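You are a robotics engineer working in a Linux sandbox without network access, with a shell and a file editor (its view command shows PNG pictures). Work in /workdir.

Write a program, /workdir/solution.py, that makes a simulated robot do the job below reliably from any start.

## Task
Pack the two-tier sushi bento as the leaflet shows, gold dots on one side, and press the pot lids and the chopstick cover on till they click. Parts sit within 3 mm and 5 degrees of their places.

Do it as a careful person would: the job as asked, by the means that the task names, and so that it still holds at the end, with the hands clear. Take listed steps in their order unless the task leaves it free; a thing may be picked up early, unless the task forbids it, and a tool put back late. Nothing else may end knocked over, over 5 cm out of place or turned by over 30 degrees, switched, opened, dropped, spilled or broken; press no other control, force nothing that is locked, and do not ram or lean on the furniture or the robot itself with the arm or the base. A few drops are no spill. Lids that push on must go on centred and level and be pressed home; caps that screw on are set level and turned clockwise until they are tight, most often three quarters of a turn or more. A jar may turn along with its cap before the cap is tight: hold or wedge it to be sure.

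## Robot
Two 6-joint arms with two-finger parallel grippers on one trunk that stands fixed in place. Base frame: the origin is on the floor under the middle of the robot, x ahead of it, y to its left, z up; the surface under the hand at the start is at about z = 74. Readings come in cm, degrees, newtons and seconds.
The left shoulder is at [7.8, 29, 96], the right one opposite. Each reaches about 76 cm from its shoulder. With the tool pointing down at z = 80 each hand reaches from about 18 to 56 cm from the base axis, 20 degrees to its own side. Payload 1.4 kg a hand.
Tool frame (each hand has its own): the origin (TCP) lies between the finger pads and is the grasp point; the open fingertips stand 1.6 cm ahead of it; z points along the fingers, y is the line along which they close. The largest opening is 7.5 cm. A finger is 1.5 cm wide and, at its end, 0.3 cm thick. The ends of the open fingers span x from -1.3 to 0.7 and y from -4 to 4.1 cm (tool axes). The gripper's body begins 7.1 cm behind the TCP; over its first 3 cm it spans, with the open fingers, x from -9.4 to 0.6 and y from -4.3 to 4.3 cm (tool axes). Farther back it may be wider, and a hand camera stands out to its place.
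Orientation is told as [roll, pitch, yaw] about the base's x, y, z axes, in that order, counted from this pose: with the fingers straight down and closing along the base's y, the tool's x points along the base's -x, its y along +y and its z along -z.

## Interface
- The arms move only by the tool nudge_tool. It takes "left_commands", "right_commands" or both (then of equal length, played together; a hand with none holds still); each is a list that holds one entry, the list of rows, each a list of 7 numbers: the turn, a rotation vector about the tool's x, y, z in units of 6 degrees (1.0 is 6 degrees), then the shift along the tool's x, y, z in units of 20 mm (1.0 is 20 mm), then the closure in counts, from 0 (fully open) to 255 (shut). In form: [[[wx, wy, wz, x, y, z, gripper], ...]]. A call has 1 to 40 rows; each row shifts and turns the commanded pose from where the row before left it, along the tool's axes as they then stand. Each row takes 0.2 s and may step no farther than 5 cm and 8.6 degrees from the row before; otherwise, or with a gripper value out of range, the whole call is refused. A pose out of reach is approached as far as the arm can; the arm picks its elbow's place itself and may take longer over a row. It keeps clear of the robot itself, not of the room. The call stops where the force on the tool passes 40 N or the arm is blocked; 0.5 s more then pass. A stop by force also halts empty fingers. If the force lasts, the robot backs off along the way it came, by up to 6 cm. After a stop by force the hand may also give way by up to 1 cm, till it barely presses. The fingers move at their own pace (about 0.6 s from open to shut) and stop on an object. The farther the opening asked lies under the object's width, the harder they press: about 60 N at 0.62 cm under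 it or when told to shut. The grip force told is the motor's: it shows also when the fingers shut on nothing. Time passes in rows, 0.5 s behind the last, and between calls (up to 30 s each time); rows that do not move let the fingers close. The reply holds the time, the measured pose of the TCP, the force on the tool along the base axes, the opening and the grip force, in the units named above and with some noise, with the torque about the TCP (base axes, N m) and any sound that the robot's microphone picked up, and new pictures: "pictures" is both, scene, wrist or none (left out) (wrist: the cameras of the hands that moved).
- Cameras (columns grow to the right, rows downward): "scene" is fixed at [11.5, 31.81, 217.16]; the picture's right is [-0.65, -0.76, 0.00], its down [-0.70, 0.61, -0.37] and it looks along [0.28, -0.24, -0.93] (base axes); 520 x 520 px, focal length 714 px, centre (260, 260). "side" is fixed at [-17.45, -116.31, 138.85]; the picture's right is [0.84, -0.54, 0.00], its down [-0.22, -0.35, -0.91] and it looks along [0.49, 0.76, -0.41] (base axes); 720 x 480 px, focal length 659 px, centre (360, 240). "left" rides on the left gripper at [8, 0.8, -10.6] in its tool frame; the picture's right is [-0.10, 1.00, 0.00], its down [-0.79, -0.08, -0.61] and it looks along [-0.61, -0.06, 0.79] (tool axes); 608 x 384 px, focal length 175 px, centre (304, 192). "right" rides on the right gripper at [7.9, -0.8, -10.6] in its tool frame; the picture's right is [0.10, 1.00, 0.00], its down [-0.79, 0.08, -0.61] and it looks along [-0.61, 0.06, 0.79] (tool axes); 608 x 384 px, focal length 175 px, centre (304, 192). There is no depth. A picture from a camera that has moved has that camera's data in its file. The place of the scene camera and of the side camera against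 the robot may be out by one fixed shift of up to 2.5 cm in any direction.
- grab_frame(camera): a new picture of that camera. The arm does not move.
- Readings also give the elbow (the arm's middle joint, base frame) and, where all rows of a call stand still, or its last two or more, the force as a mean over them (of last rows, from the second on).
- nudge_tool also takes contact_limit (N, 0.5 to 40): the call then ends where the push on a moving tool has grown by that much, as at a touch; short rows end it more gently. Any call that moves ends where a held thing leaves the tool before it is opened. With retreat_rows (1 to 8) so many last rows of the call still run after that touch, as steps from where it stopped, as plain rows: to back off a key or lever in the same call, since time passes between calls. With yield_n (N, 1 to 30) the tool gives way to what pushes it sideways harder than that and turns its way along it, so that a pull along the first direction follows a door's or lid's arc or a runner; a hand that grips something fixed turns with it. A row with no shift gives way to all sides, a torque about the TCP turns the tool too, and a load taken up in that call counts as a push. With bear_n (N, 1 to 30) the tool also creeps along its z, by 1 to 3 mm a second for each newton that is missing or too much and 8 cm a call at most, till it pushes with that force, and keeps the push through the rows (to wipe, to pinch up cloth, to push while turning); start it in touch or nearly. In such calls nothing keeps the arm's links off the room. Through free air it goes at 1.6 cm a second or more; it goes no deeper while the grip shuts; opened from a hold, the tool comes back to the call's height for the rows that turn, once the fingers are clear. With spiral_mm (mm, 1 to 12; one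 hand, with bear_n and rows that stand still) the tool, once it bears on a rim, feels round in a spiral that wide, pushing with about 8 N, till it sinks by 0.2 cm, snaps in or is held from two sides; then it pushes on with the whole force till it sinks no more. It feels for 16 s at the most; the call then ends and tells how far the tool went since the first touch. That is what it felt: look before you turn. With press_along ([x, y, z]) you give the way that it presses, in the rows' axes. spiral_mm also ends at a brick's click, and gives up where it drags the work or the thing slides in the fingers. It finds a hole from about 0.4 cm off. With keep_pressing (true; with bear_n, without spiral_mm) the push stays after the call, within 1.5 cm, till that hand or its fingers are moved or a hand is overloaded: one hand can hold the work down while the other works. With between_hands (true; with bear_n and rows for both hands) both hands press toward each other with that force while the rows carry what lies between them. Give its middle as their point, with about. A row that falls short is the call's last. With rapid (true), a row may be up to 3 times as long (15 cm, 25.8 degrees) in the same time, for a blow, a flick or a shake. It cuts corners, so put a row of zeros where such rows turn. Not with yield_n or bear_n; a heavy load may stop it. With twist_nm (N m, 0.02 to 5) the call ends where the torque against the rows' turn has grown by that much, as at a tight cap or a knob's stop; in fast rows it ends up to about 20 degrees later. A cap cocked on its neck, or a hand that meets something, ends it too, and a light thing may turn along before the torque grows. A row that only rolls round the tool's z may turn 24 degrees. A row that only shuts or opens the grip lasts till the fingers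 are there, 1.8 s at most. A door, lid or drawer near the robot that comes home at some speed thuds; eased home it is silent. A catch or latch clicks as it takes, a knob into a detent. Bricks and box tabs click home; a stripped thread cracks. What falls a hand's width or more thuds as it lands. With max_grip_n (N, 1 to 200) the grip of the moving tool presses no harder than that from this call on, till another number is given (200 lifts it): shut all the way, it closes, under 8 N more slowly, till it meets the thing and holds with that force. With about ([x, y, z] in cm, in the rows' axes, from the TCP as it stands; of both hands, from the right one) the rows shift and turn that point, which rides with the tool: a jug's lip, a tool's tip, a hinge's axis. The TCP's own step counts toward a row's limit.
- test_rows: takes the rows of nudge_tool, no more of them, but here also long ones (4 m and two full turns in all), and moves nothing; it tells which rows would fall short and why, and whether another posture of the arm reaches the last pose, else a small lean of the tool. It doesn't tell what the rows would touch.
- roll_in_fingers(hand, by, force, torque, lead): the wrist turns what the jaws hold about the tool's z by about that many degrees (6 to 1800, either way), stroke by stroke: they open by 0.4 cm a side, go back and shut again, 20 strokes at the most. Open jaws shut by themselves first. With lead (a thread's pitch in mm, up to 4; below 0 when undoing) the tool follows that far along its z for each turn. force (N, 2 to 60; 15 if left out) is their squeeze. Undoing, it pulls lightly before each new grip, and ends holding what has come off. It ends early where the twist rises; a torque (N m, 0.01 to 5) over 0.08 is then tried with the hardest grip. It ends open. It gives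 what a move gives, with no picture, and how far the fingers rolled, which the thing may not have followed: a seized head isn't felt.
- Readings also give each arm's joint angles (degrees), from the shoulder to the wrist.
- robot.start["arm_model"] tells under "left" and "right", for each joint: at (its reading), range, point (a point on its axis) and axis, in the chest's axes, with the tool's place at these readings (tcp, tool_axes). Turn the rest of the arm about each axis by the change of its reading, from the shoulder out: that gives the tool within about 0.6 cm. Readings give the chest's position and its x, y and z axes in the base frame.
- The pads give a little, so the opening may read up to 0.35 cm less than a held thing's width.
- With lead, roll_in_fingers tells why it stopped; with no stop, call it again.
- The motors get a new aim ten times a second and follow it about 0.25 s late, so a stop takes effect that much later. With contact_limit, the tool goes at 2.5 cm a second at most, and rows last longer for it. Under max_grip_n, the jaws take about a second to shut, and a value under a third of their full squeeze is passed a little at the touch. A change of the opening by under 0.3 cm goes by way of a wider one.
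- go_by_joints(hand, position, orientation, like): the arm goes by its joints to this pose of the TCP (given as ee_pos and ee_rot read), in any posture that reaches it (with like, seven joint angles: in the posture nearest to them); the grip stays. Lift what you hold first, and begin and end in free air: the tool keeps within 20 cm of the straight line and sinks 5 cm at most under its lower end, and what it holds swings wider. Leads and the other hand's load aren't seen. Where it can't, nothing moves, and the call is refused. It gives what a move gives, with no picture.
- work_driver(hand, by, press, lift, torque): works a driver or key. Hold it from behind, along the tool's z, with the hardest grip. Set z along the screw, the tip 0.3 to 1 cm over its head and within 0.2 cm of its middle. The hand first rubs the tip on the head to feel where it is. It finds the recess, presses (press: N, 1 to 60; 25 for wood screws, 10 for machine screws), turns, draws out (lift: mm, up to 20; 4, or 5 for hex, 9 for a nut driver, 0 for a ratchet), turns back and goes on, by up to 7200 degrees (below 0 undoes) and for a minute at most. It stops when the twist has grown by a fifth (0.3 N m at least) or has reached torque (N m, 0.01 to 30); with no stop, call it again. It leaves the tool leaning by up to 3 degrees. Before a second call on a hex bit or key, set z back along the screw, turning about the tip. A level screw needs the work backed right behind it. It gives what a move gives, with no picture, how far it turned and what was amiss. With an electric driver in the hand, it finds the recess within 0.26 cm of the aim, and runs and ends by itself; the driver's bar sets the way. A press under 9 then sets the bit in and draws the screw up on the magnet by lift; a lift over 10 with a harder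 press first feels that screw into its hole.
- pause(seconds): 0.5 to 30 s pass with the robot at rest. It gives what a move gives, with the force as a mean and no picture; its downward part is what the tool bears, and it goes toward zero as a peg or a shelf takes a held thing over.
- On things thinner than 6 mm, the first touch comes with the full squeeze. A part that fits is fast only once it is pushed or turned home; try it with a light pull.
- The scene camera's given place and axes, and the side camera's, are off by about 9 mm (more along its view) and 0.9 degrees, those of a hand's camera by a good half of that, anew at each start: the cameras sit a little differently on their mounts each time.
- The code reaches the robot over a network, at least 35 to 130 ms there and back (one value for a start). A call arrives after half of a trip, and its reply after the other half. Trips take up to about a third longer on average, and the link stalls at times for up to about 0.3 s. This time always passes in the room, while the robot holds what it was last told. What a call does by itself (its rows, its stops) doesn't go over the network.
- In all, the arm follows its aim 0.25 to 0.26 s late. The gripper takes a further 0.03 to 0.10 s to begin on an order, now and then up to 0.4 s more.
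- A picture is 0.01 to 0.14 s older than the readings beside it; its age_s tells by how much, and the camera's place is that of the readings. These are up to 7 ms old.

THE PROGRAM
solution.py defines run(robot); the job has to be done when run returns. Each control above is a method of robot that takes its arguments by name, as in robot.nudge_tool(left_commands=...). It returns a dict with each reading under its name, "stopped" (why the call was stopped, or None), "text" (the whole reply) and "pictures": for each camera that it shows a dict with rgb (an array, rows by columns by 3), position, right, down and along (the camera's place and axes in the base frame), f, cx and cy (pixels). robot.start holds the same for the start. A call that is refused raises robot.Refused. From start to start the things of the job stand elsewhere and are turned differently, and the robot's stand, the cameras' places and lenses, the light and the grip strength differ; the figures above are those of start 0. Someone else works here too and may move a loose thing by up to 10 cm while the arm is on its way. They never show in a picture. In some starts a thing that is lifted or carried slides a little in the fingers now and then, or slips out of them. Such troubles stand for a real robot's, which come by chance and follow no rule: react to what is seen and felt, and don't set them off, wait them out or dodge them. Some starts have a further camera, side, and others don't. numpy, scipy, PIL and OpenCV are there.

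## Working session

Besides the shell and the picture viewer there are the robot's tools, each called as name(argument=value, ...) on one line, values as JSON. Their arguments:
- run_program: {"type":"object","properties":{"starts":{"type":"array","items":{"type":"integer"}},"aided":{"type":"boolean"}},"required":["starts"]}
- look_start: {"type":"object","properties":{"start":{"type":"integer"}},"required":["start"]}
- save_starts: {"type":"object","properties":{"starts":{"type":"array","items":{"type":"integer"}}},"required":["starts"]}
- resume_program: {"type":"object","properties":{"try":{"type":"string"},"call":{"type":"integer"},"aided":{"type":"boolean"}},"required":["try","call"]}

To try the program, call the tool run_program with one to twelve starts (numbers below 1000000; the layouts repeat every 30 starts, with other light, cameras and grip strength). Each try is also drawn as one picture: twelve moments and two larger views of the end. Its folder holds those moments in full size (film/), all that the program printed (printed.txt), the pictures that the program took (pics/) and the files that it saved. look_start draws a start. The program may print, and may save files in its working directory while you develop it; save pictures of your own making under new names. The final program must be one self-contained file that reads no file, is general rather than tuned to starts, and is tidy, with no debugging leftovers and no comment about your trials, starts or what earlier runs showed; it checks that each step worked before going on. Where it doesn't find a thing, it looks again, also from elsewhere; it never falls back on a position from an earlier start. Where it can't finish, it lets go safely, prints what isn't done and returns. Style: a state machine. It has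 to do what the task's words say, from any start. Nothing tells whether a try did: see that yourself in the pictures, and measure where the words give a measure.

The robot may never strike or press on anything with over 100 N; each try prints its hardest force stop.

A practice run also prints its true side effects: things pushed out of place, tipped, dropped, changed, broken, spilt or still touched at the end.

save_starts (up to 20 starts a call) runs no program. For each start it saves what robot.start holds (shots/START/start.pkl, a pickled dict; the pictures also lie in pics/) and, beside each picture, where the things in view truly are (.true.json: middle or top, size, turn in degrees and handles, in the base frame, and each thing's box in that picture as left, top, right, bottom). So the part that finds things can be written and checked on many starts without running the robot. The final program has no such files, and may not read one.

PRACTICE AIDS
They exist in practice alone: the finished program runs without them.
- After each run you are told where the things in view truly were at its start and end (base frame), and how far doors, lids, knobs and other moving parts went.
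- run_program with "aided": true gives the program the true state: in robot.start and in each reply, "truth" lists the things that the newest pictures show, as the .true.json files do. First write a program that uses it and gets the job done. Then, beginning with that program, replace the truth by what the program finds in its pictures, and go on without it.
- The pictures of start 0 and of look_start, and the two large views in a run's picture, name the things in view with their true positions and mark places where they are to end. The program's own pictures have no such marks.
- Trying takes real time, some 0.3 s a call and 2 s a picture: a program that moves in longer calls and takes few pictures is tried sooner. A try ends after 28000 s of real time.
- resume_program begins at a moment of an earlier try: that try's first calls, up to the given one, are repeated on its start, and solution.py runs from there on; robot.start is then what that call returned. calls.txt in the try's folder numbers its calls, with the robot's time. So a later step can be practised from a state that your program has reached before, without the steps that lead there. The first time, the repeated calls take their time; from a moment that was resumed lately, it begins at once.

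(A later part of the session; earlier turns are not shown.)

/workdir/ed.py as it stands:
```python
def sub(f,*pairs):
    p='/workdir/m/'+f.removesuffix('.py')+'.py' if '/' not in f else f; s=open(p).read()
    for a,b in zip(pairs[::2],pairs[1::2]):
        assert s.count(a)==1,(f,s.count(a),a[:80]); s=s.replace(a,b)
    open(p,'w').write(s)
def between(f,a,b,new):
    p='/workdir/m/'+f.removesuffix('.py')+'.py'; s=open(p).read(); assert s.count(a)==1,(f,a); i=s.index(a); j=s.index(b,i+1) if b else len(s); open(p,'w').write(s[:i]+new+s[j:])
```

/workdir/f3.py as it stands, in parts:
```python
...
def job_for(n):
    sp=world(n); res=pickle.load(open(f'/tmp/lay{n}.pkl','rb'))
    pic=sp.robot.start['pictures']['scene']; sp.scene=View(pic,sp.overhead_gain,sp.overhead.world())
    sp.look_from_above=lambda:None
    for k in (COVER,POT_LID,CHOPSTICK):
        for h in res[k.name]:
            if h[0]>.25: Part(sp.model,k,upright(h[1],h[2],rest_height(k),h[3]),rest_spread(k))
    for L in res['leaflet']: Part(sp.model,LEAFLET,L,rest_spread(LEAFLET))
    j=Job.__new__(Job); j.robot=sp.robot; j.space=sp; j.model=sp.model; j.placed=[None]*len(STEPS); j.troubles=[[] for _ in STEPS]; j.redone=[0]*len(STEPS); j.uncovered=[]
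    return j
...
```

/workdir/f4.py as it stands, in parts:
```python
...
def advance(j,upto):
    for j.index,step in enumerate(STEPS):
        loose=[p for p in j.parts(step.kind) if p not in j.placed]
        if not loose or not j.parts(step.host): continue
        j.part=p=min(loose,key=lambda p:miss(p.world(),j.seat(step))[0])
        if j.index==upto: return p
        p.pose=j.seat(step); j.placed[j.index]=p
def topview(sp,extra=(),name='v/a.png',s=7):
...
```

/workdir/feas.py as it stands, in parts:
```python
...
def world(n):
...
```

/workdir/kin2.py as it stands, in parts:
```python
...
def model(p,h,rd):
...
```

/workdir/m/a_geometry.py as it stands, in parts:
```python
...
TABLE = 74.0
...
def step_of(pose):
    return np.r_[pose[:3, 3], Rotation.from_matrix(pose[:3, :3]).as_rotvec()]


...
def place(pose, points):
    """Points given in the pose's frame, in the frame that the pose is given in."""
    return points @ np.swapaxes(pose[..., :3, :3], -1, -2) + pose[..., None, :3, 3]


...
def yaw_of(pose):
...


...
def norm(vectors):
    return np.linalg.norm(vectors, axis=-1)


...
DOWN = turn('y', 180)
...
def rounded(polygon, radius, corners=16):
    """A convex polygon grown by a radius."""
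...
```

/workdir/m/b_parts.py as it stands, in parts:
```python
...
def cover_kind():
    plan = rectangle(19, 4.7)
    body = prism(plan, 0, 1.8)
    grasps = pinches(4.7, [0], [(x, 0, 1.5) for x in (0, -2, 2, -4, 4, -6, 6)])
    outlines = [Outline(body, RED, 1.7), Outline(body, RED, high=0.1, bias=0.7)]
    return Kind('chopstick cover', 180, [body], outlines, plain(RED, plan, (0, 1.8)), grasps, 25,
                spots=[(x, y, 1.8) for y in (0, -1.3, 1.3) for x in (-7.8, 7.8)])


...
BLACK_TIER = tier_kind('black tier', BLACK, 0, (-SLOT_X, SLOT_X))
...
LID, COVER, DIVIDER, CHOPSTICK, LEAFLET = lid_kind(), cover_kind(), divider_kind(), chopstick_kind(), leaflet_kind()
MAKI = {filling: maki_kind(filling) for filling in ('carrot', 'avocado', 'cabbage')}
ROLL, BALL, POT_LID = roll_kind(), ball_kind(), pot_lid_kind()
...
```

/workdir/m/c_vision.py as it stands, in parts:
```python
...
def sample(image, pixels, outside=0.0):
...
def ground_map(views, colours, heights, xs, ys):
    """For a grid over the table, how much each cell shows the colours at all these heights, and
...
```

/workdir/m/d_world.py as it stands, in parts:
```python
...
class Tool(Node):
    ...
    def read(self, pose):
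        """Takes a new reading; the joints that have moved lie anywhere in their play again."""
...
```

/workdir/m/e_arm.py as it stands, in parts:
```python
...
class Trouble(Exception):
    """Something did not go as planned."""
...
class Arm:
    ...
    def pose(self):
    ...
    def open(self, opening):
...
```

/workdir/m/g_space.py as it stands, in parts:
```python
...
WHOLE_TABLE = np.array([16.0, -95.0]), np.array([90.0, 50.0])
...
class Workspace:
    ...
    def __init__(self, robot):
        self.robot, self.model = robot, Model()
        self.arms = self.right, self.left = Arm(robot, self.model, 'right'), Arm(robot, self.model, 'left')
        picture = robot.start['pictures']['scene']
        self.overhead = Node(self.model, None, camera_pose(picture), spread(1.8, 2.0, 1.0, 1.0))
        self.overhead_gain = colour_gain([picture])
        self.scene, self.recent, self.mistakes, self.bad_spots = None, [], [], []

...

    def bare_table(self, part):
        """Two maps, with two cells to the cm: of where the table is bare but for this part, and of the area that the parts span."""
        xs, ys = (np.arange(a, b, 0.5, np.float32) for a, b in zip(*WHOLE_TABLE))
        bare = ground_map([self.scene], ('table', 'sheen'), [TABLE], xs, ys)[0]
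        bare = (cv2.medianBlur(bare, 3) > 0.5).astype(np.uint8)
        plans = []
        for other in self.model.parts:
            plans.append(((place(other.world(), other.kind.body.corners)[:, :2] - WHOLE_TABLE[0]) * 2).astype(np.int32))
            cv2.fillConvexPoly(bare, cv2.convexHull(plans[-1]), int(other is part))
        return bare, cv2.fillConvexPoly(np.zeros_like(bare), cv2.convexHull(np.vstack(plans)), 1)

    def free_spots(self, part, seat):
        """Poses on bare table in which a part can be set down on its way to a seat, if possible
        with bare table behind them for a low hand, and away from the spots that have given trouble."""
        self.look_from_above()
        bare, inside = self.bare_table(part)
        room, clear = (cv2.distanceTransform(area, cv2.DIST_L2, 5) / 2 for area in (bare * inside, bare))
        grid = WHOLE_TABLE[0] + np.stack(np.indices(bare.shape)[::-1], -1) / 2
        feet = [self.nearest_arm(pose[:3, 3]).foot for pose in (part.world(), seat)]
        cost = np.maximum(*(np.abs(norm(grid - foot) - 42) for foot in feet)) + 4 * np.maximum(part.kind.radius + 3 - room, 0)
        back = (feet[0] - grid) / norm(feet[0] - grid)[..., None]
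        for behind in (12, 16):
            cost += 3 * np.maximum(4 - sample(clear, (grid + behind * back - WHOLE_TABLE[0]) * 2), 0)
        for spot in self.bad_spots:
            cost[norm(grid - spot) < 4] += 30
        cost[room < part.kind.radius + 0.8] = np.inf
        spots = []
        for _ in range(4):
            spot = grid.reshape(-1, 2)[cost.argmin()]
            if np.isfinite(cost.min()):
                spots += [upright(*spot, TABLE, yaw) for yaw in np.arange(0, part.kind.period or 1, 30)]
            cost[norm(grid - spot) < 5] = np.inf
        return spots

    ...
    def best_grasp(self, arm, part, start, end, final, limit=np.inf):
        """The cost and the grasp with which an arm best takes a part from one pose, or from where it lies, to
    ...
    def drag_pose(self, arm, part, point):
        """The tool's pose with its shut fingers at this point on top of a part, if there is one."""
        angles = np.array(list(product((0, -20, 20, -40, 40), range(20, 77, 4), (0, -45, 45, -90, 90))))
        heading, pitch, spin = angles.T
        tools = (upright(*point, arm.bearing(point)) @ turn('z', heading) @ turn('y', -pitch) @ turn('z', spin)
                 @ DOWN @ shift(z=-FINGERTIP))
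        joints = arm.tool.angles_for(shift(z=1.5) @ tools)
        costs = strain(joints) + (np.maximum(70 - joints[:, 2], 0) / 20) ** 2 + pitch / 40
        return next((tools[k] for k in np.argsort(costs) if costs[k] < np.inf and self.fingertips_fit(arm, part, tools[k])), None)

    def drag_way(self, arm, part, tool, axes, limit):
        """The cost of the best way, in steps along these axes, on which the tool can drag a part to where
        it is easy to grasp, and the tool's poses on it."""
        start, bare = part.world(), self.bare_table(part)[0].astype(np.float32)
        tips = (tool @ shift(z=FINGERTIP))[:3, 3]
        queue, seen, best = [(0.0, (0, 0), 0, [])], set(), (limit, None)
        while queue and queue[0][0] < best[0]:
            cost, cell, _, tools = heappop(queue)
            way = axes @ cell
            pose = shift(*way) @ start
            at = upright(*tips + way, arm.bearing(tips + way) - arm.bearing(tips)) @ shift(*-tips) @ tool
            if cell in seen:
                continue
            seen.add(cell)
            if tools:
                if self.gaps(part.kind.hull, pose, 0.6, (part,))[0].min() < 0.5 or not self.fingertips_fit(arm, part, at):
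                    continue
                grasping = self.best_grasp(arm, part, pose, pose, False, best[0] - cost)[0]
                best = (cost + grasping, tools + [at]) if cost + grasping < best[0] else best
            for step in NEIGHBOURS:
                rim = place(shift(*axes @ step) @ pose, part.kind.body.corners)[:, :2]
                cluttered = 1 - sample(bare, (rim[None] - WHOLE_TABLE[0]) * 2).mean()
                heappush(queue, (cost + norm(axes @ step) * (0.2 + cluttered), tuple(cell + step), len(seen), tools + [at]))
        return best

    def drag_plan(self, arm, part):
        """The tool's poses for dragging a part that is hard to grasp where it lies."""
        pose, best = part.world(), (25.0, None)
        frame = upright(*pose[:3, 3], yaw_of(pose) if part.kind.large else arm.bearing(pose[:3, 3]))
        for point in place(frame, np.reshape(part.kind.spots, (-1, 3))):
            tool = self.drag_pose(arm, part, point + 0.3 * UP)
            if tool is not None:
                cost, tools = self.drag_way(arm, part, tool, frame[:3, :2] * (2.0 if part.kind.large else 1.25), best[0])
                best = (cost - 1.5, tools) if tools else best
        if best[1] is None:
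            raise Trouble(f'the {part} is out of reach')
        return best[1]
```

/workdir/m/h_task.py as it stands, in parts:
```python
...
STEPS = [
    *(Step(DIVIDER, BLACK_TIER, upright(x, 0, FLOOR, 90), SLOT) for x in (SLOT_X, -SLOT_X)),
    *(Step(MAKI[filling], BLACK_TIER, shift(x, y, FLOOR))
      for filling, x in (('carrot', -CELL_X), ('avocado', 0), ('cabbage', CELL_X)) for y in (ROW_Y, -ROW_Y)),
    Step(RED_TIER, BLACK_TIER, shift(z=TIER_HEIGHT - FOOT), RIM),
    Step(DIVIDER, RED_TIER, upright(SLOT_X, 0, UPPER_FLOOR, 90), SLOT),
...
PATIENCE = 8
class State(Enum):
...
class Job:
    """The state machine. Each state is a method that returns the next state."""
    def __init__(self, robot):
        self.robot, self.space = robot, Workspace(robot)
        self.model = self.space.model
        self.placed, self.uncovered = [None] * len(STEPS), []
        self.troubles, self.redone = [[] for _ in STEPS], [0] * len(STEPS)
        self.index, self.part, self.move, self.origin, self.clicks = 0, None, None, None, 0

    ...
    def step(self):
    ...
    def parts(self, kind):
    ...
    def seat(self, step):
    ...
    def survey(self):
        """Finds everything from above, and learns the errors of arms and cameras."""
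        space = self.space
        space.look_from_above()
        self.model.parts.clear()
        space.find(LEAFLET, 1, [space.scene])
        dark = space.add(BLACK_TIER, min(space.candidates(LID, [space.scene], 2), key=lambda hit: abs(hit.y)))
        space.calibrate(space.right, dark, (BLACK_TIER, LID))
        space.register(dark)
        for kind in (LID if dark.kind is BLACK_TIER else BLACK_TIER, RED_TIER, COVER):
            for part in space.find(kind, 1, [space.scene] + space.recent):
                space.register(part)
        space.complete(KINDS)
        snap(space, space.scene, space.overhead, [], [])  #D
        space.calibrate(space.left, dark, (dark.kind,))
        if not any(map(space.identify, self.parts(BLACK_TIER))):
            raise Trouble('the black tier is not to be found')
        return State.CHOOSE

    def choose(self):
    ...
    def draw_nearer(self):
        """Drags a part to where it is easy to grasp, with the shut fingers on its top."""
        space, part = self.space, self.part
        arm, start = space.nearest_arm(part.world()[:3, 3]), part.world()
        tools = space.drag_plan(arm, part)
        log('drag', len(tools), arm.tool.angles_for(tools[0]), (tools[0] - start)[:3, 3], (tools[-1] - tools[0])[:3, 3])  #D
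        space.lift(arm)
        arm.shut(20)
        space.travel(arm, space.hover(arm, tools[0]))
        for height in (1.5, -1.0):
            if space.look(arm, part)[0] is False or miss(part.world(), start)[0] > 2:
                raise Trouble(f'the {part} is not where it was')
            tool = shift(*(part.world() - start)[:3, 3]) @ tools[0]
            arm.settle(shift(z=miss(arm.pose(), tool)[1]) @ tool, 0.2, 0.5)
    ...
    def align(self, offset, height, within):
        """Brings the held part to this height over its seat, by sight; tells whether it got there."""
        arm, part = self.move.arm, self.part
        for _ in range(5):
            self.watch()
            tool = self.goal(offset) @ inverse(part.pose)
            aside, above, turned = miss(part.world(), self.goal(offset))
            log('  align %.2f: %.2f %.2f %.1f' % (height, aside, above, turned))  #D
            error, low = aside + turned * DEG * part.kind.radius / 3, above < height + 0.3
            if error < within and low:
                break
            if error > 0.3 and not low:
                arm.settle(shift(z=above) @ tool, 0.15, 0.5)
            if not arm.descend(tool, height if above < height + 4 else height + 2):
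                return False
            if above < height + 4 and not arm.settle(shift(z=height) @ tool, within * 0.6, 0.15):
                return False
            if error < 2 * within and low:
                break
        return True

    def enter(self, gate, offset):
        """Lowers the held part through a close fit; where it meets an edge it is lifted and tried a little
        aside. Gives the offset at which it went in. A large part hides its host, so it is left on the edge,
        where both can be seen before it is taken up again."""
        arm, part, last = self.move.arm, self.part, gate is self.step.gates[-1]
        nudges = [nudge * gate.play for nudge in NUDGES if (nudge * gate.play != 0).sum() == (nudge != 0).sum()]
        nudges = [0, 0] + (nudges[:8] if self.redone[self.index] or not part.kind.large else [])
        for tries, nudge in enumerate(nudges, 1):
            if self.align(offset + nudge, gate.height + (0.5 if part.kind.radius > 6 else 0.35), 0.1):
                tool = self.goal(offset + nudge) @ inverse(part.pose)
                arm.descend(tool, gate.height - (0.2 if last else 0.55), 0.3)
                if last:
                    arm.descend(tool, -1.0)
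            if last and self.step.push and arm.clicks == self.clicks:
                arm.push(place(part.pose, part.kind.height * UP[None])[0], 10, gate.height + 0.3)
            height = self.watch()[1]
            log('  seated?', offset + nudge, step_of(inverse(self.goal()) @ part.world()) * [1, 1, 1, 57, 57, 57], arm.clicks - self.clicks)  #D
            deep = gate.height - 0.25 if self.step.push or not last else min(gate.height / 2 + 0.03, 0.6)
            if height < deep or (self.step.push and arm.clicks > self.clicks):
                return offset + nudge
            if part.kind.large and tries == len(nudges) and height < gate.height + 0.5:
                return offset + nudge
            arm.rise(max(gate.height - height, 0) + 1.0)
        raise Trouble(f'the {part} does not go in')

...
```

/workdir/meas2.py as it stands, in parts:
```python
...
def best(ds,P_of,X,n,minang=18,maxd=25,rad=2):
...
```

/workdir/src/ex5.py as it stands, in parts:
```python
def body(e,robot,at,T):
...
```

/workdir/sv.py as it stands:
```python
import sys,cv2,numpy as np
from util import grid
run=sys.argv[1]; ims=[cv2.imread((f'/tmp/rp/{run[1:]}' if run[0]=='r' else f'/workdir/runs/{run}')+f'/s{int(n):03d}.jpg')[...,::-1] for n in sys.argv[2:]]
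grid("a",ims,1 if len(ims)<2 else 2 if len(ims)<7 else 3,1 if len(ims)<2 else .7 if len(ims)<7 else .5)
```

View /workdir/v/a.png

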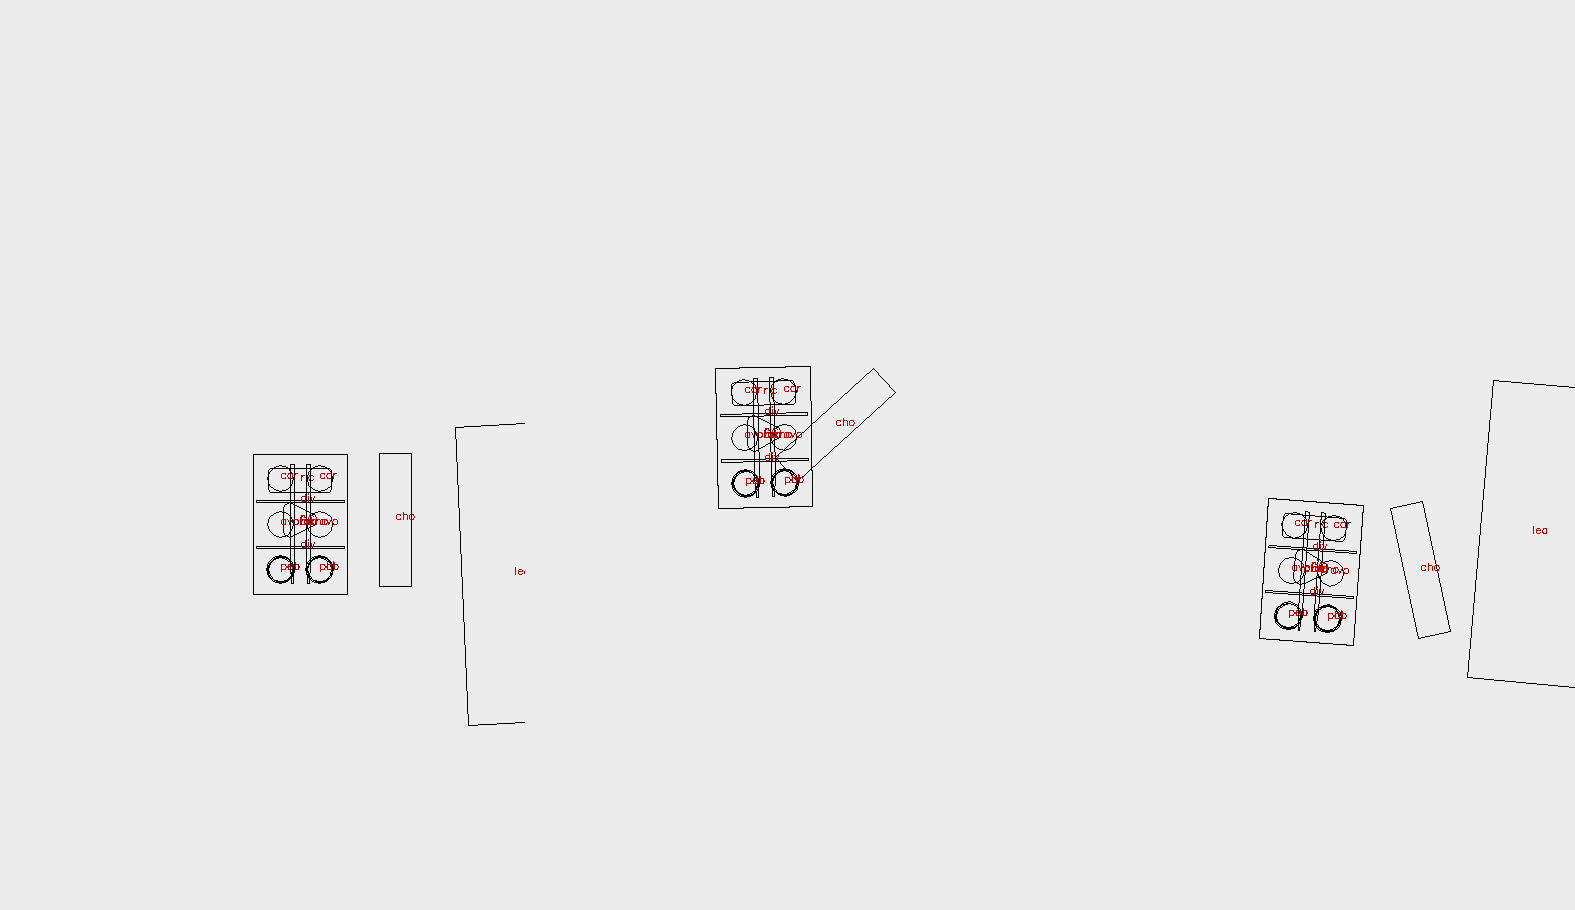

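```bash
cd /workdir && export OMP_NUM_THREADS=1 && python - <<'EOF'
from ed import *
sub('b_parts', "for y in (0, -1.3, 1.3) for x in (-7.8, 7.8)]", "for y in (0, 1.3, -1.3) for x in (-8.4, 8.4)]")
sub('g_space', "product((0, -20, 20, -40, 40), range(20, 77, 4), (0, -45, 45, -90, 90))", "product(range(-60, 61, 15), range(20, 77, 4), range(-90, 91, 30))",
 "part.kind.body.corners)[:, :2]\n                cluttered = 1 - sample(bare, (rim[None] - WHOLE_TABLE[0]) * 2).mean()", "part.kind.body.points)[:, :2]\n                cluttered = 2 - 2 * sample(bare, (rim[None] - WHOLE_TABLE[0]) * 2).mean()",
 "pose, best = part.world(), (25.0, None)", "pose, best = part.world(), (50.0, None)")
s=open('f3.py').read()
s=s.replace("    j=Job.__new__(Job)","""    fixed=np.ones((290,148),np.uint8)
    for p in sp.model.parts:
        if p.kind in (*MAKI.values(),ROLL,BALL,DIVIDER,CHOPSTICK):
            cv2.fillConvexPoly(fixed,cv2.convexHull(((place(p.world(),np.c_[rounded(p.kind.plan,1.5),np.zeros(len(rounded(p.kind.plan,1.5)))])[:,:2]-WHOLE_TABLE[0])*2).astype(np.int32)),0)
    def bare_table(part):
        bare=fixed.copy(); plans=[]
        for other in sp.model.parts:
            plans.append(((place(other.world(), other.kind.body.corners)[:, :2] - WHOLE_TABLE[0]) * 2).astype(np.int32))
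            cv2.fillConvexPoly(bare, cv2.convexHull(plans[-1]), int(other is part))
        return bare, cv2.fillConvexPoly(np.zeros_like(bare), cv2.convexHull(np.vstack(plans)), 1)
    sp.bare_table=bare_table
    j=Job.__new__(Job)""").replace("if h[0]>.25:","if h[0]>(.25 if k is POT_LID else .45):")
open('f3.py','w').write(s)
EOF
(timeout 560 python f3.py 0 2 4 16 18 24 26 28 14 > f1.txt 2>&1 &) ; timeout 560 python f3.py 1 3 7 9 11 17 21 25 27 > f2.txt 2>&1; sleep 20; cat f1.txt f2.txt | sed -E 's/ (car|avo|cab|chi|pea|pli):~[lr][0-9]>[RL][0-9]//g'
```

```text
0  div:L12 div:R10 ric:dragl(2: -1.2,0.3 e66 p52 7s)L9 ric:~r4>R1 cov:dragr(13: -8.3,-21.3 e53 p28 17s)R1 37s
2  cov:dragr(16: -14.0,-22.0 e29 p36 20s)R1 24s
4  ric:dragl(2: -0.5,-1.1 e66 p52 9s)dragl(2: -0.5,-1.1 e66 p52 9s)dragl(2: -0.5,-1.1 e66 p52 10s)~r10> ric:~l3>R0 cho:L15 cov:R12 44s
16  div:R10 div:R6 ric:~l5>R2 cho:? cov:dragr(15: -12.7,-22.3 e51 p32 21s)R1 29s
1  div:R9 div:R5 car:dragl(16: -9.3,13.0 e21 p64 2s)~l5>R1 cov:dragr(15: -12.0,-19.4 e56 p40 11s)R1 17s
3  ric:~l5>R2 cov:dragr(15: -9.2,-23.5 e52 p40 17s)R1 23s
7  div:R5 ric:dragl(2: -1.2,0.2 e63 p68 6s)dragl(2: -1.2,0.2 e65 p64 8s)dragl(2: -1.2,0.2 e65 p60 9s)dragl(2: -1.2,0.2 e65 p56 6s) ric:~l4>R0 cov:dragr(11: -9.1,-18.8 e62 p32 6s)R1 39s
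9  pli:dragr(6: -4.0,5.0 e39 p68 2s)~r5>R0 ric:~r14>R1 cov:R9 11s
11  ric:dragl(2: -0.2,-1.2 e69 p36 1s)dragl(2: -0.2,-1.2 e69 p36 1s)dragl(2: -0.2,-1.2 e69 p36 1s)dragl(2: -0.3,-1.2 e69 p36 1s) cho:? 5s
17  car:dragl(4: -3.5,1.4 e45 p68 1s)~l5>R1 red:NODRAG ric:~r6>R1 cov:dragr(14: -11.5,-22.9 e66 p40 5s)R1 14s
21  chi:dragr(8: -3.5,8.3 e36 p72 1s)~r5>R0 ric:~l4>R1 cov:R20 8s
25  cho:NODRAG cho:NODRAG cov:dragr(5: -4.8,-7.5 e67 p32 9s)R2 13s
27  div:~l25>R0 cho:? 6s
```

```bash
cd /workdir && export OMP_NUM_THREADS=1 && pkill -f f3.py; cat > f5.py <<'EOF'
from f4 import *
ims=[]
for n in map(int,sys.argv[2:]):
    j=job_for(n); sp=j.space; p=advance(j,int(sys.argv[1])); pose=p.world(); seat=j.seat(j.step)
    print(n,p,pose[:3,3],yaw_of(pose),'tier',j.parts(BLACK_TIER)[0].world()[:2,3])
    for a in sp.arms:
        c,g=sp.best_grasp(a,p,None,pose,False); print('  in place',a.side,c,g and (step_of(g.pose@DOWN)*[1,1,1,57,57,57],g.rough))
    S=sp.free_spots(p,seat)
    for spot in S:
        print('   ',spot[:2,3],'%.0f'%yaw_of(spot),['%.1f/%.1f'%(sp.best_grasp(a,p,None,spot,False)[0],sp.best_grasp(a,p,spot,seat,True)[0]) for a in sp.arms]) if abs(yaw_of(spot))%90<1 else 0
    ims.append(topview(sp,[(place(s,p.kind.body.corners)[:,:2],(255,0,0)) for s in S[::6]]))
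cv2.imwrite('v/a.png',np.hstack(ims))
EOF
python f5.py 14 11 4 7
```

```text
11 rice paper roll [61.4 22.  74. ] 171.0 tier [ 44.2 -12.5]
  in place right inf None
  in place left 2.6988875855307795 (array([ -0.31,  -0.  ,   2.35, -15.61, -15.61,  88.54]), True)
4 rice paper roll [63.2  5.  74.3] -26.0 tier [ 46.9 -15. ]
  in place right inf None
  in place left 3.696621112562566 (array([ -0.65,  -0.  ,   2.51, -25.72, -25.72,  86.83]), True)
    [ 57. -41.] 0 ['inf/1.9', 'inf/inf']
    [ 57. -41.] 90 ['inf/1.1', 'inf/inf']
    [ 62. -41.] 0 ['inf/14.2', 'inf/inf']
    [ 62. -41.] 90 ['inf/2.5', 'inf/inf']
    [ 54. -37.] 0 ['inf/1.3', 'inf/inf']
    [ 54. -37.] 90 ['inf/1.0', 'inf/inf']
    [ 63.  -31.5] 0 ['inf/14.1', 'inf/inf']
    [ 63.  -31.5] 90 ['inf/2.4', 'inf/inf']
7 rice paper roll [71.9 19.8 74. ] -172.0 tier [ 46.2 -16.7]
  in place right inf None
  in place left 5.759040594906759 (array([ -0.62,   0.41,   2.46, -36.54, -14.05,  82.07]), True)
    [67.5  6.5] 0 ['inf/inf', '5.4/inf']
    [67.5  6.5] 90 ['inf/inf', 'inf/inf']
    [ 63.5 -29. ] 0 ['inf/14.4', 'inf/inf']
    [ 63.5 -29. ] 90 ['inf/2.8', 'inf/inf']
    [ 63.5 -38. ] 0 ['inf/14.9', 'inf/inf']
    [ 63.5 -38. ] 90 ['inf/3.7', 'inf/inf']
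    [ 59.  -31.5] 0 ['inf/8.5', 'inf/inf']
    [ 59.  -31.5] 90 ['inf/1.2', 'inf/inf']
```

View /workdir/v/a.png

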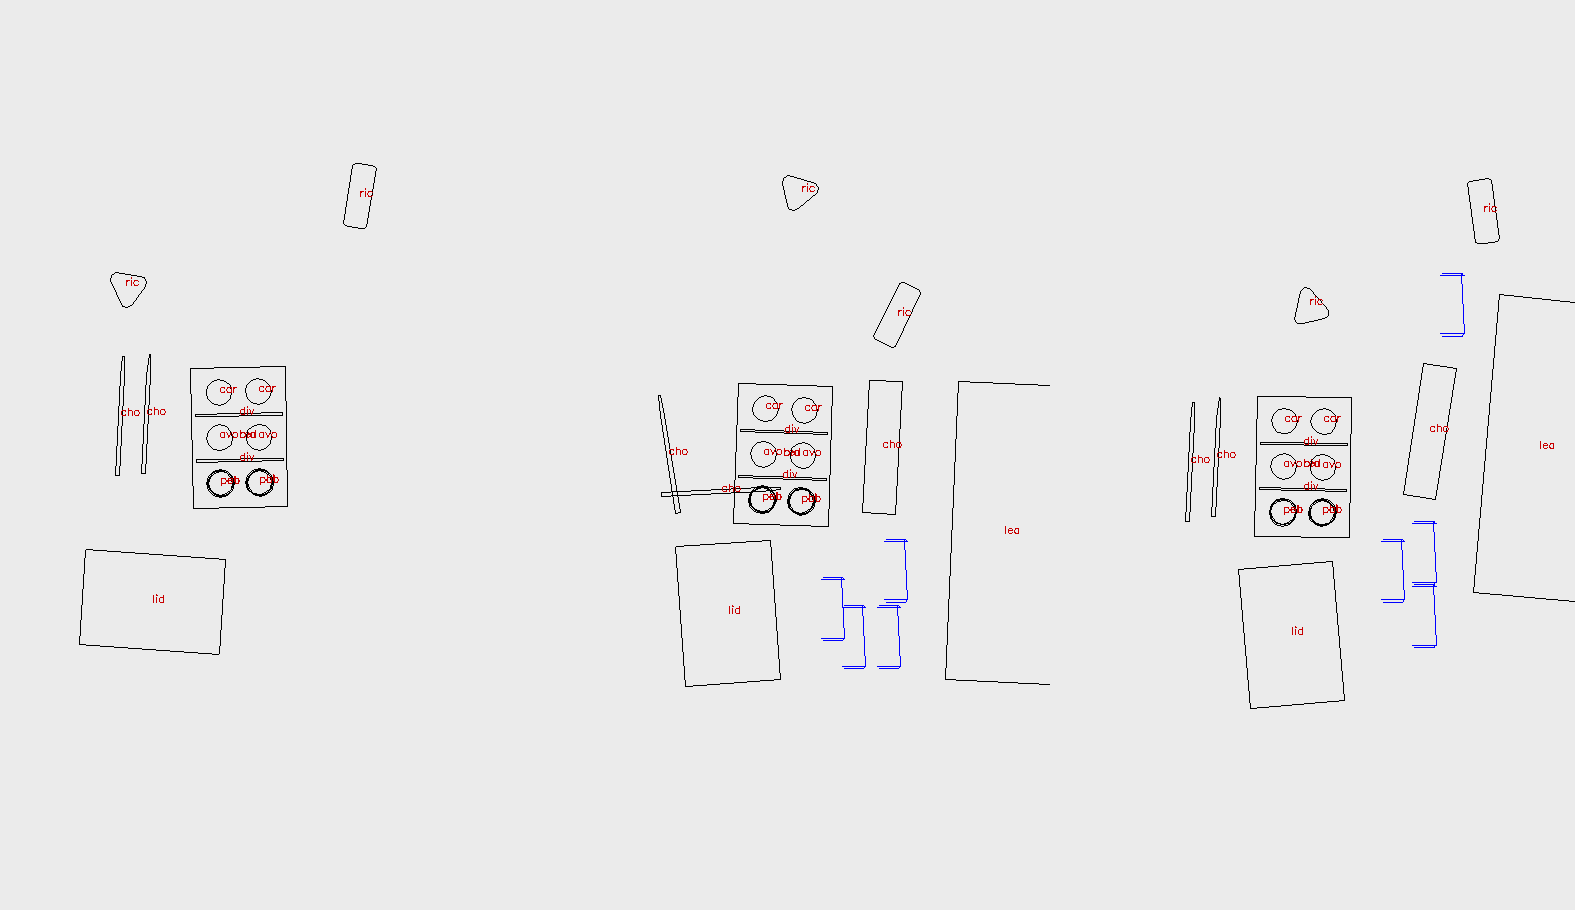

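```bash
cd /workdir && export OMP_NUM_THREADS=1 && python - <<'EOF'
from ed import *
between('g_space', '    def bare_table(self', '    def free_spots(self', '''    def plans(self):
        """The corners of each part on a map of the table, which has two cells to the cm."""
        return {part: ((place(part.world(), part.kind.body.corners)[:, :2] - WHOLE_TABLE[0]) * 2).astype(np.int32)
                for part in self.model.parts}

    def bare_table(self, part):
        """A map of where the table is bare but for this part."""
        xs, ys = (np.arange(a, b, 0.5, np.float32) for a, b in zip(*WHOLE_TABLE))
        bare = ground_map([self.scene], ('table', 'sheen'), [TABLE], xs, ys)[0]
        bare = (cv2.medianBlur(bare, 3) > 0.5).astype(np.uint8)
        for other, plan in self.plans().items():
            cv2.fillConvexPoly(bare, cv2.convexHull(plan), int(other is part))
        return bare

''')
sub('g_space', "        bare, inside = self.bare_table(part)\n", "        bare = self.bare_table(part)\n        inside = cv2.fillConvexPoly(np.zeros_like(bare), self.extent, 1)\n",
 "self.bare_table(part)[0].astype", "self.bare_table(part).astype",
 "self.scene, self.recent, self.mistakes, self.bad_spots = None, [], [], []", "self.scene, self.extent, self.recent, self.mistakes, self.bad_spots = None, None, [], [], []",
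 "        for spot in self.bad_spots:\n", "        cost += 5 * np.maximum(norm(grid - feet[0]) - 62, 0)\n        for spot in self.bad_spots:\n",
 "        for _ in range(4):\n            spot =", "        for _ in range(5):\n            spot =")
sub('h_task', "            raise Trouble('the black tier is not to be found')\n        return State.CHOOSE", "            raise Trouble('the black tier is not to be found')\n        space.extent = cv2.convexHull(np.vstack(list(space.plans().values())))\n        return State.CHOOSE")
s=open('f3.py').read()
s=s.replace("return bare, cv2.fillConvexPoly(np.zeros_like(bare), cv2.convexHull(np.vstack(plans)), 1)","return bare").replace("    sp.bare_table=bare_table\n","    sp.bare_table=bare_table; sp.extent=cv2.convexHull(np.vstack(list(sp.plans().values())))\n")
open('f3.py','w').write(s)
EOF
(timeout 560 python f3.py 0 4 18 24 26 28 14 16 > f1.txt 2>&1 &) ; timeout 560 python f3.py 7 9 11 13 15 29 23 > f2.txt 2>&1; sleep 40; cat f1.txt f2.txt | sed -E 's/ (car|avo|cab|chi|pea|pli):~[lr][0-9]>[RL][0-9]//g'
```

```text
0  div:L12 div:R10 ric:~l8>L3 ric:~l11>L8 cov:dragr(13: -8.3,-21.3 e53 p28 27s)R1 47s
4  ric:dragl(2: -0.5,-1.1 e66 p52 9s)dragl(2: -0.5,-1.1 e66 p52 9s)dragl(2: -0.5,-1.1 e66 p52 11s)~r10> ric:~l3>R0 cho:~r7>R3 cov:R12 75s
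18  div:R10 div:R6 pli:dragr(7: -6.7,3.4 e52 p64 2s)~r5>R1 ric:~l22>L9 ric:~l4>R1 cov:dragr(14: -12.0,-18.0 e62 p36 16s)R2 29s
24  red:R7 ric:~l8>R1 ric:~l4>R0 cho:? cov:R8 11s
26  red:R6 cov:dragr(11: -11.1,-16.6 e67 p40 15s)R1 18s
28  div:L7 div:L7 ric:~l7>L2 cov:dragr(12: -8.3,-21.3 e58 p40 11s)R1 18s
14  cho:? cho:? 4s
16  div:R10 div:R6 ric:~l5>R1 cho:? cov:dragr(15: -12.7,-22.3 e51 p32 16s)R1 24s
7  div:R5 ric:~l12>L5 ric:~l3>R0 cov:dragr(11: -9.1,-18.8 e62 p32 12s)R1 27s
9  pli:dragr(6: -4.0,5.0 e39 p68 3s)~r5>R0 ric:~r14>R1 cov:R9 13s
11  ric:~l7>L2 cho:? 6s
13  cab:dragl(10: -10.6,3.7 e32 p76 3s)~l4>R1 chi:dragr(6: -5.3,3.3 e31 p72 2s)~r5>R1 pli:dragr(7: -5.5,5.1 e53 p64 2s)~r4>R0 cov:R10 15s
15  cab:dragl(10: -9.7,6.8 e40 p76 2s)~l4>R1 pli:dragr(10: -10.5,4.2 e38 p68 2s)~r4>R0 cho:NODRAG cho:R5 cov:R9 69s
29  ric:~r5>R1 cho:~r7>R2 cho:~r9>R2 cov:~r12>R1 40s
23  div:~l29>R0 div:R5 cho:NODRAG cov:R5 22s
```

```bash
cd /workdir && export OMP_NUM_THREADS=1 && python - <<'EOF'
from ed import *
sub('g_space', "self.best_grasp(arm, part, pose, pose, False, best[0] - cost)[0]", "self.best_grasp(arm, part, pose, pose, True, best[0] - cost)[0]")
sub('h_task', "self.troubles, self.redone = [[] for _ in STEPS], [0] * len(STEPS)", "self.troubles, self.redone, self.dragged = [[] for _ in STEPS], [0] * len(STEPS), [0] * len(STEPS)",
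"        tools = space.drag_plan(arm, part)\n", "        self.dragged[self.index] += 1\n        if self.dragged[self.index] > PATIENCE:\n            raise Trouble(f'the {part} is out of reach')\n        tools = space.drag_plan(arm, part)\n")
EOF
(timeout 560 python f3.py 0 4 18 2 > f1.txt 2>&1 &) ; timeout 560 python f3.py 1 13 15 17 21 > f2.txt 2>&1; sleep 20; cat f1.txt f2.txt | sed -E 's/ (car|avo|cab|chi|pea|pli):~[lr][0-9]>[RL][0-9]//g'; grep -n "seated\|align\|descend" runs/023_start6/log.txt | sed -n 1,70p | cut -c1-150
```

```text
0  div:L12 div:R10 ric:~l8>L3 ric:~l11>L8 cov:dragr(13: -8.3,-21.3 e53 p28 22s)R1 44s
4  ric:dragl(10: -8.3,9.1 e66 p52 19s)L5 ric:~l3>R0 cho:~r7>R3 cov:R12 58s
18  div:R10 div:R6 pli:dragr(14: -14.5,7.3 e52 p64 3s)R2 ric:~l22>L9 ric:~l4>R1 cov:dragr(14: -12.0,-18.0 e62 p36 12s)R2 27s
2  cov:dragr(16: -14.0,-22.0 e29 p36 19s)R1 22s
1  div:R9 div:R5 car:dragl(25: -21.1,12.5 e21 p64 3s)~l3>R1 cov:dragr(15: -12.0,-19.4 e56 p40 22s)R1 31s
13  cab:dragl(18: -20.0,7.0 e32 p76 4s)~l3>R1 chi:dragr(13: -10.1,12.1 e31 p72 2s)R2 pli:dragr(15: -14.6,10.0 e58 p64 5s)R1 cov:R10 17s
15  cab:dragl(18: -18.9,10.9 e40 p76 4s)~l3>R1 pli:dragr(12: -12.8,5.1 e38 p68 3s)~r4>R0 cho:NODRAG cho:R5 cov:R9 75s
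17  car:dragl(17: -18.1,8.6 e45 p68 2s)~l3>R1 red:NODRAG ric:~r6>R1 cov:dragr(14: -11.5,-22.9 e66 p40 8s)R1 16s
21  chi:dragr(15: -10.1,14.2 e36 p72 2s)R2 ric:~l4>R1 cov:~r18>R1 12s
197:  54     descend 3.15 aside 0.07 held 0.15 0.10 [0.0, 0.0, 0.8]
198:  55     descend 2.61 aside 0.11 held 0.11 -0.19 [-2.2, -4.5, -0.1]
207:  57     descend 2.17 aside 0.20 held 0.24 0.15 [0.8, -0.1, -1.0]
208:  58     descend 1.46 aside 0.11 held 0.21 0.14 [0.5, 0.0, -0.3]
209:  59     descend 0.93 aside 0.18 held 0.18 0.07 [-0.9, -1.1, 0.4]
210:  60     descend -0.07 aside 0.07 held 0.12 -0.34 [0.2, 0.6, 1.0]
247:  71   align 4.30: 0.48 5.87 1.2
250:  73     descend 5.21 aside 0.10 held 0.06 -0.04 [0.7, 1.2, -0.1]
251:  74     descend 4.62 aside 0.06 held 0.06 0.02 [-0.6, 0.2, 0.9]
252:  75     descend 4.20 aside 0.11 held 0.11 -0.10 [-1.0, 0.5, 0.9]
267:  79   align 4.30: 0.08 4.24 0.2
268:  80     descend 4.08 aside 0.01 held 0.16 0.20 [0.2, -0.7, -0.3]
269:  81     descend 3.67 aside 0.05 held 0.12 0.09 [-0.2, -1.4, 0.1]
270:  82     descend 3.51 aside 0.03 held 0.03 0.14 [0.1, 0.9, 2.8]
271:  83     descend 3.50 aside 0.03 held 0.06 0.40 [0.5, -0.9, 4.4]
272:  84     descend 3.47 aside 0.04 held 0.11 0.62 [-0.7, 0.1, 6.9]
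273:  85     descend 3.46 aside 0.03 held 0.14 0.84 [-0.6, -0.9, 9.0]
284:  87   seated? [0. 0.] [-0.02  0.04  3.54 -0.17  0.21  0.38] 0
295:  88   align 3.35: 0.04 3.54 0.5
296:  89     descend 3.53 aside 0.06 held 0.09 0.34 [0.3, -1.4, 4.9]
297:  90     descend 3.51 aside 0.06 held 0.04 0.62 [-1.5, -0.6, 6.8]
298:  91     descend 3.46 aside 0.06 held 0.04 0.88 [0.3, -1.0, 10.4]
299:  93     descend 3.47 aside 0.01 held 0.06 0.61 [0.2, 0.1, 6.1]
300:  94     descend 3.36 aside 0.06 held 0.02 1.11 [-1.3, -1.4, 10.8]
310:  96   seated? [0. 0.] [0.01 0.03 3.44 0.15 0.01 0.27] 0
322:  98   align 3.35: 0.04 4.29 0.7
323:  99     descend 3.64 aside 0.03 held 0.01 0.07 [0.0, 0.0, 0.3]
324: 100     descend 3.49 aside 0.04 held 0.04 0.14 [-0.9, -1.2, 4.3]
336: 101   align 3.35: 0.06 3.49 0.3
337: 102     descend 3.47 aside 0.07 held 0.10 0.42 [0.2, 0.0, 5.8]
338: 103     descend 3.46 aside 0.02 held 0.12 0.72 [-0.6, -0.7, 7.6]
339: 105     descend 3.47 aside 0.04 held 0.05 0.61 [-0.1, 0.1, 7.6]
340: 106     descend 3.25 aside 0.09 held 0.12 1.00 [-1.0, -0.7, 10.4]
350: 108   seated? [0. 0.] [ 0.09 -0.01  3.38  0.07  0.5  -0.  ] 0
362: 110   align 3.35: 0.20 4.06 0.8
363: 111     descend 3.46 aside 0.08 held 0.12 -0.04 [0.4, 0.4, 0.0]
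380: 117   align 3.35: 0.10 3.49 0.5
395: 122   seated? [0.   0.09] [ 0.05  0.15  3.42 -0.04  0.44  0.27] 0
407: 124   align 3.35: 0.25 4.14 0.6
408: 125     descend 3.55 aside 0.15 held 0.13 -0.02 [0.3, 0.4, 1.3]
409: 126     descend 3.43 aside 0.06 held 0.06 0.08 [-0.1, 0.1, 3.0]
421: 127   align 3.35: 0.12 3.46 0.3
426: 131     descend 3.43 aside 0.01 held 0.24 0.65 [-0.1, -0.1, 8.7]
427: 132     descend 3.41 aside 0.01 held 0.26 0.93 [-1.7, -0.7, 10.4]
428: 134     descend 3.42 aside 0.02 held 0.06 0.62 [-0.1, -0.1, 8.0]
429: 135     descend 3.13 aside 0.14 held 0.21 0.93 [-0.4, -0.8, 11.2]
440: 137   seated? [ 0.   -0.09] [ 0.15 -0.    3.24  0.52  0.45 -0.11] 0
451: 139   align 3.35: 0.20 3.87 1.3
452: 140     descend 3.54 aside 0.18 held 0.21 0.03 [0.3, 1.2, -0.6]
453: 141     descend 3.36 aside 0.07 held 0.16 0.03 [-0.4, -0.4, 0.0]
469: 146   align 3.35: 0.11 3.37 1.0
477: 154     descend 3.35 aside 0.13 held 0.64 1.00 [-1.1, 0.0, 10.5]
478: 155     descend 3.17 aside 0.19 held 0.80 1.13 [-1.6, -0.1, 11.1]
479: 156     descend 2.99 aside 0.26 held 1.06 1.25 [-1.0, -1.1, 10.1]
480: 157     descend 2.75 aside 0.34 held 1.32 1.28 [-0.7, -0.4, 8.3]
481: 158     descend 2.47 aside 0.43 held 1.72 1.59 [-0.9, -1.0, 13.3]
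491: 160   seated? [0.   0.18] [ 0.53  0.16  2.63  1.12 -0.18 -1.13] 0
503: 163   align 3.35: 0.58 4.11 2.4
507: 166     descend 3.36 aside 0.12 held 0.13 -0.08 [-0.1, 0.0, 0.2]
519: 168   align 3.35: 0.06 3.30 0.3
520: 169     descend 3.06 aside 0.07 held 0.04 0.01 [-1.1, 0.6, 0.0]
521: 170     descend 3.03 aside 0.06 held 0.08 0.28 [-1.1, -0.8, 4.1]
522: 171     descend 3.01 aside 0.02 held 0.10 0.56 [-0.8, -1.1, 6.4]
523: 172     descend 2.95 aside 0.03 held 0.08 0.80 [-2.3, -1.1, 9.7]
524: 174     descend 2.98 aside 0.12 held 0.16 0.63 [-0.3, -0.2, 9.8]
525: 175     descend 2.66 aside 0.25 held 0.40 0.92 [-1.0, -0.2, 8.6]
526: 176     descend 2.23 aside 0.37 held 0.77 1.09 [-1.5, 0.3, 9.9]
527: 177     descend 2.19 aside 0.42 held 1.20 1.65 [-1.8, -1.3, 12.9]
537: 179   seated? [ 0.   -0.18] [ 0.53 -0.13  2.34  0.7  -0.21 -0.58] 0
574: 190   align 4.30: 0.29 5.72 2.9
```

```bash
cd /workdir && export OMP_NUM_THREADS=1 && python - <<'EOF'
from ed import *
sub('g_space', "(0.2 + cluttered), tuple", "(2.5 / part.kind.radius + cluttered), tuple")
sub('h_task', "gate.height - (0.2 if last else 0.55)", "gate.height - (0.2 if last else 0.75)",
 "deep = gate.height - 0.25 if self.step.push or not last else min(gate.height / 2 + 0.03, 0.6)",
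 "deep = gate.height - 0.25 if self.step.push else min(gate.height / 2 + 0.03, 0.6) if last else gate.height - 0.5")
EOF
cat rp.py; grep -n "TROUBLE\|STATE" runs/023_start18/log.txt | sed -n '/LOCATE.*divider/,$p' | tail -32 | cut -c1-120; python sv.py 023_start18 185 186
```

```text
"""replay: python3 rp.py RUN [upto]"""
import glob,sys,os,pickle,numpy as np
from PIL import Image
src=''.join(open(f).read() for f in sorted(glob.glob('/workdir/m/*.py')))+'\n'+open('/workdir/dev.py').read()
exec(compile(src,'all','exec'))
def recording(run):
    d='/workdir/runs/'+run; L=pickle.load(open(d+'/replies.pkl','rb')); E=pickle.load(open(d+'/events.pkl','rb'))
    R={}; files={c:sorted(glob.glob(f'{d}/pics/*_{c}.png'),key=lambda f:int(os.path.basename(f).split('_')[0])) for c in('scene','left','right','side')}
    for n,a,o in L:
        R[o['call']]=o
        for c,p in o['pictures'].items(): p['file']=files[c].pop(0)
    return R,E
def loaded(p):
    return dict(p,rgb=np.array(Image.open(p['file']))[...,:3])
def replay(run,upto=99999,snaps=False,each=None):
    R,E=recording(run); out='/tmp/rp/'+run; os.makedirs(out,exist_ok=True); os.chdir(out)
    for f in glob.glob('s*.jpg'): os.remove(f)
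    DEV.update(n=0,calls=0,file=open('log.txt','w'),snap=snaps,truth={})
    class Rb: start=dict(R[0],pictures={c:loaded(p) for c,p in R[0]['pictures'].items()})
    Arm.open=Arm.rise=Workspace.lift=lambda *a:None
    sp=Workspace(Rb); now=0; arms={a.side:a for a in sp.arms}
    def dec(t):
        k,v=t
        if k=='P': return [n for n in sp.model.nodes if isinstance(n,Part)][v]
        if k=='A': return arms[v]
        if k=='K': return ALL_KINDS[v]
        if k=='L': return [dec(x) for x in v]
        if k=='pic': return loaded(next(iter(R[v]['pictures'].values())))
        if k=='reply': return R[v]
        if k=='V': return v
        return globals()[k](*v)
    A={o['call']:a for n,a,o in pickle.load(open(f'/workdir/runs/{run}/replies.pkl','rb'))}
    for call,name,args in E:
        if call>upto: break
        while now<call:
            now+=1; o=R[now]
            for s in arms:
                if s+'_commands' in A[now]: arms[s].take(o)
            if o.get('truth'): DEV['truth']=o['truth']['things'] if isinstance(o['truth'],dict) else o['truth']
            if 'scene' in o['pictures']: sp.scene=View(loaded(o['pictures']['scene']),sp.overhead_gain,sp.overhead.world())
        DEV['calls']=call; a=[dec(x) for x in args]
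        if each: each(sp,call,name,a,'before')
        try: r=getattr(sp,name)(*a)
        except Trouble as t: log('TROUBLE',t); r=None
        if each: each(sp,call,name,a,r)
    os.chdir('/workdir'); return sp
if __name__=='__main__': replay(sys.argv[1],int(sys.argv[2]) if sys.argv[2:] else 99999,1)
2537: 931 STATE LAY_ASIDE 20 cabbage maki real 1233
2552: 948 STATE LOCATE 20 cabbage maki real 1247
2565: 951 STATE PLAN 20 cabbage maki real 1254
2567: 951 STATE APPROACH 20 cabbage maki real 1254
2599: 965 STATE GRASP 20 cabbage maki real 1262
2625: 971 STATE CARRY 20 cabbage maki real 1268
2628: 973 STATE SET_DOWN 20 cabbage maki real 1272
2722: 996 STATE RELEASE 20 cabbage maki real 1291
2725:1001 STATE CHECK 20 cabbage maki real 1295
2746:1003 STATE CHOOSE 20 cabbage maki real 1298
2747:1003 STATE INSPECT 20 cabbage maki real 1298
2871:1015 STATE CHOOSE 20 cabbage maki real 1310
2872:1015 STATE LOCATE 20 red tier real 1310
2880:1017 STATE PLAN 20 red tier real 1313
2882:1017 STATE APPROACH 20 red tier real 1313
2903:1028 STATE GRASP 20 red tier real 1322
2926:1039 STATE CARRY 20 red tier real 1330
2929:1041 STATE SET_DOWN 20 red tier real 1334
3011:1061 STATE RELEASE 20 red tier real 1353
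3014:1066 STATE CHECK 20 red tier real 1356
3031:1068 STATE CHOOSE 20 red tier real 1359
3032:1068 STATE LOCATE 20 divider real 1359
3043:1071 TROUBLE the divider is not where it was
3044:1071 STATE RECOVER 20 divider real 1366
3051:1073 STATE CHOOSE 20 divider real 1369
3052:1073 STATE LOCATE 20 divider real 1369
3061:1075 TROUBLE the divider is not where it was
3062:1075 STATE RECOVER 20 divider real 1373
3068:1077 STATE CHOOSE 20 divider real 1375
3069:1077 STATE SEARCH 20 divider real 1375
3162:1108 TROUBLE the divider is not to be found
3163:1108 STATE RECOVER 20 None real 1421
```

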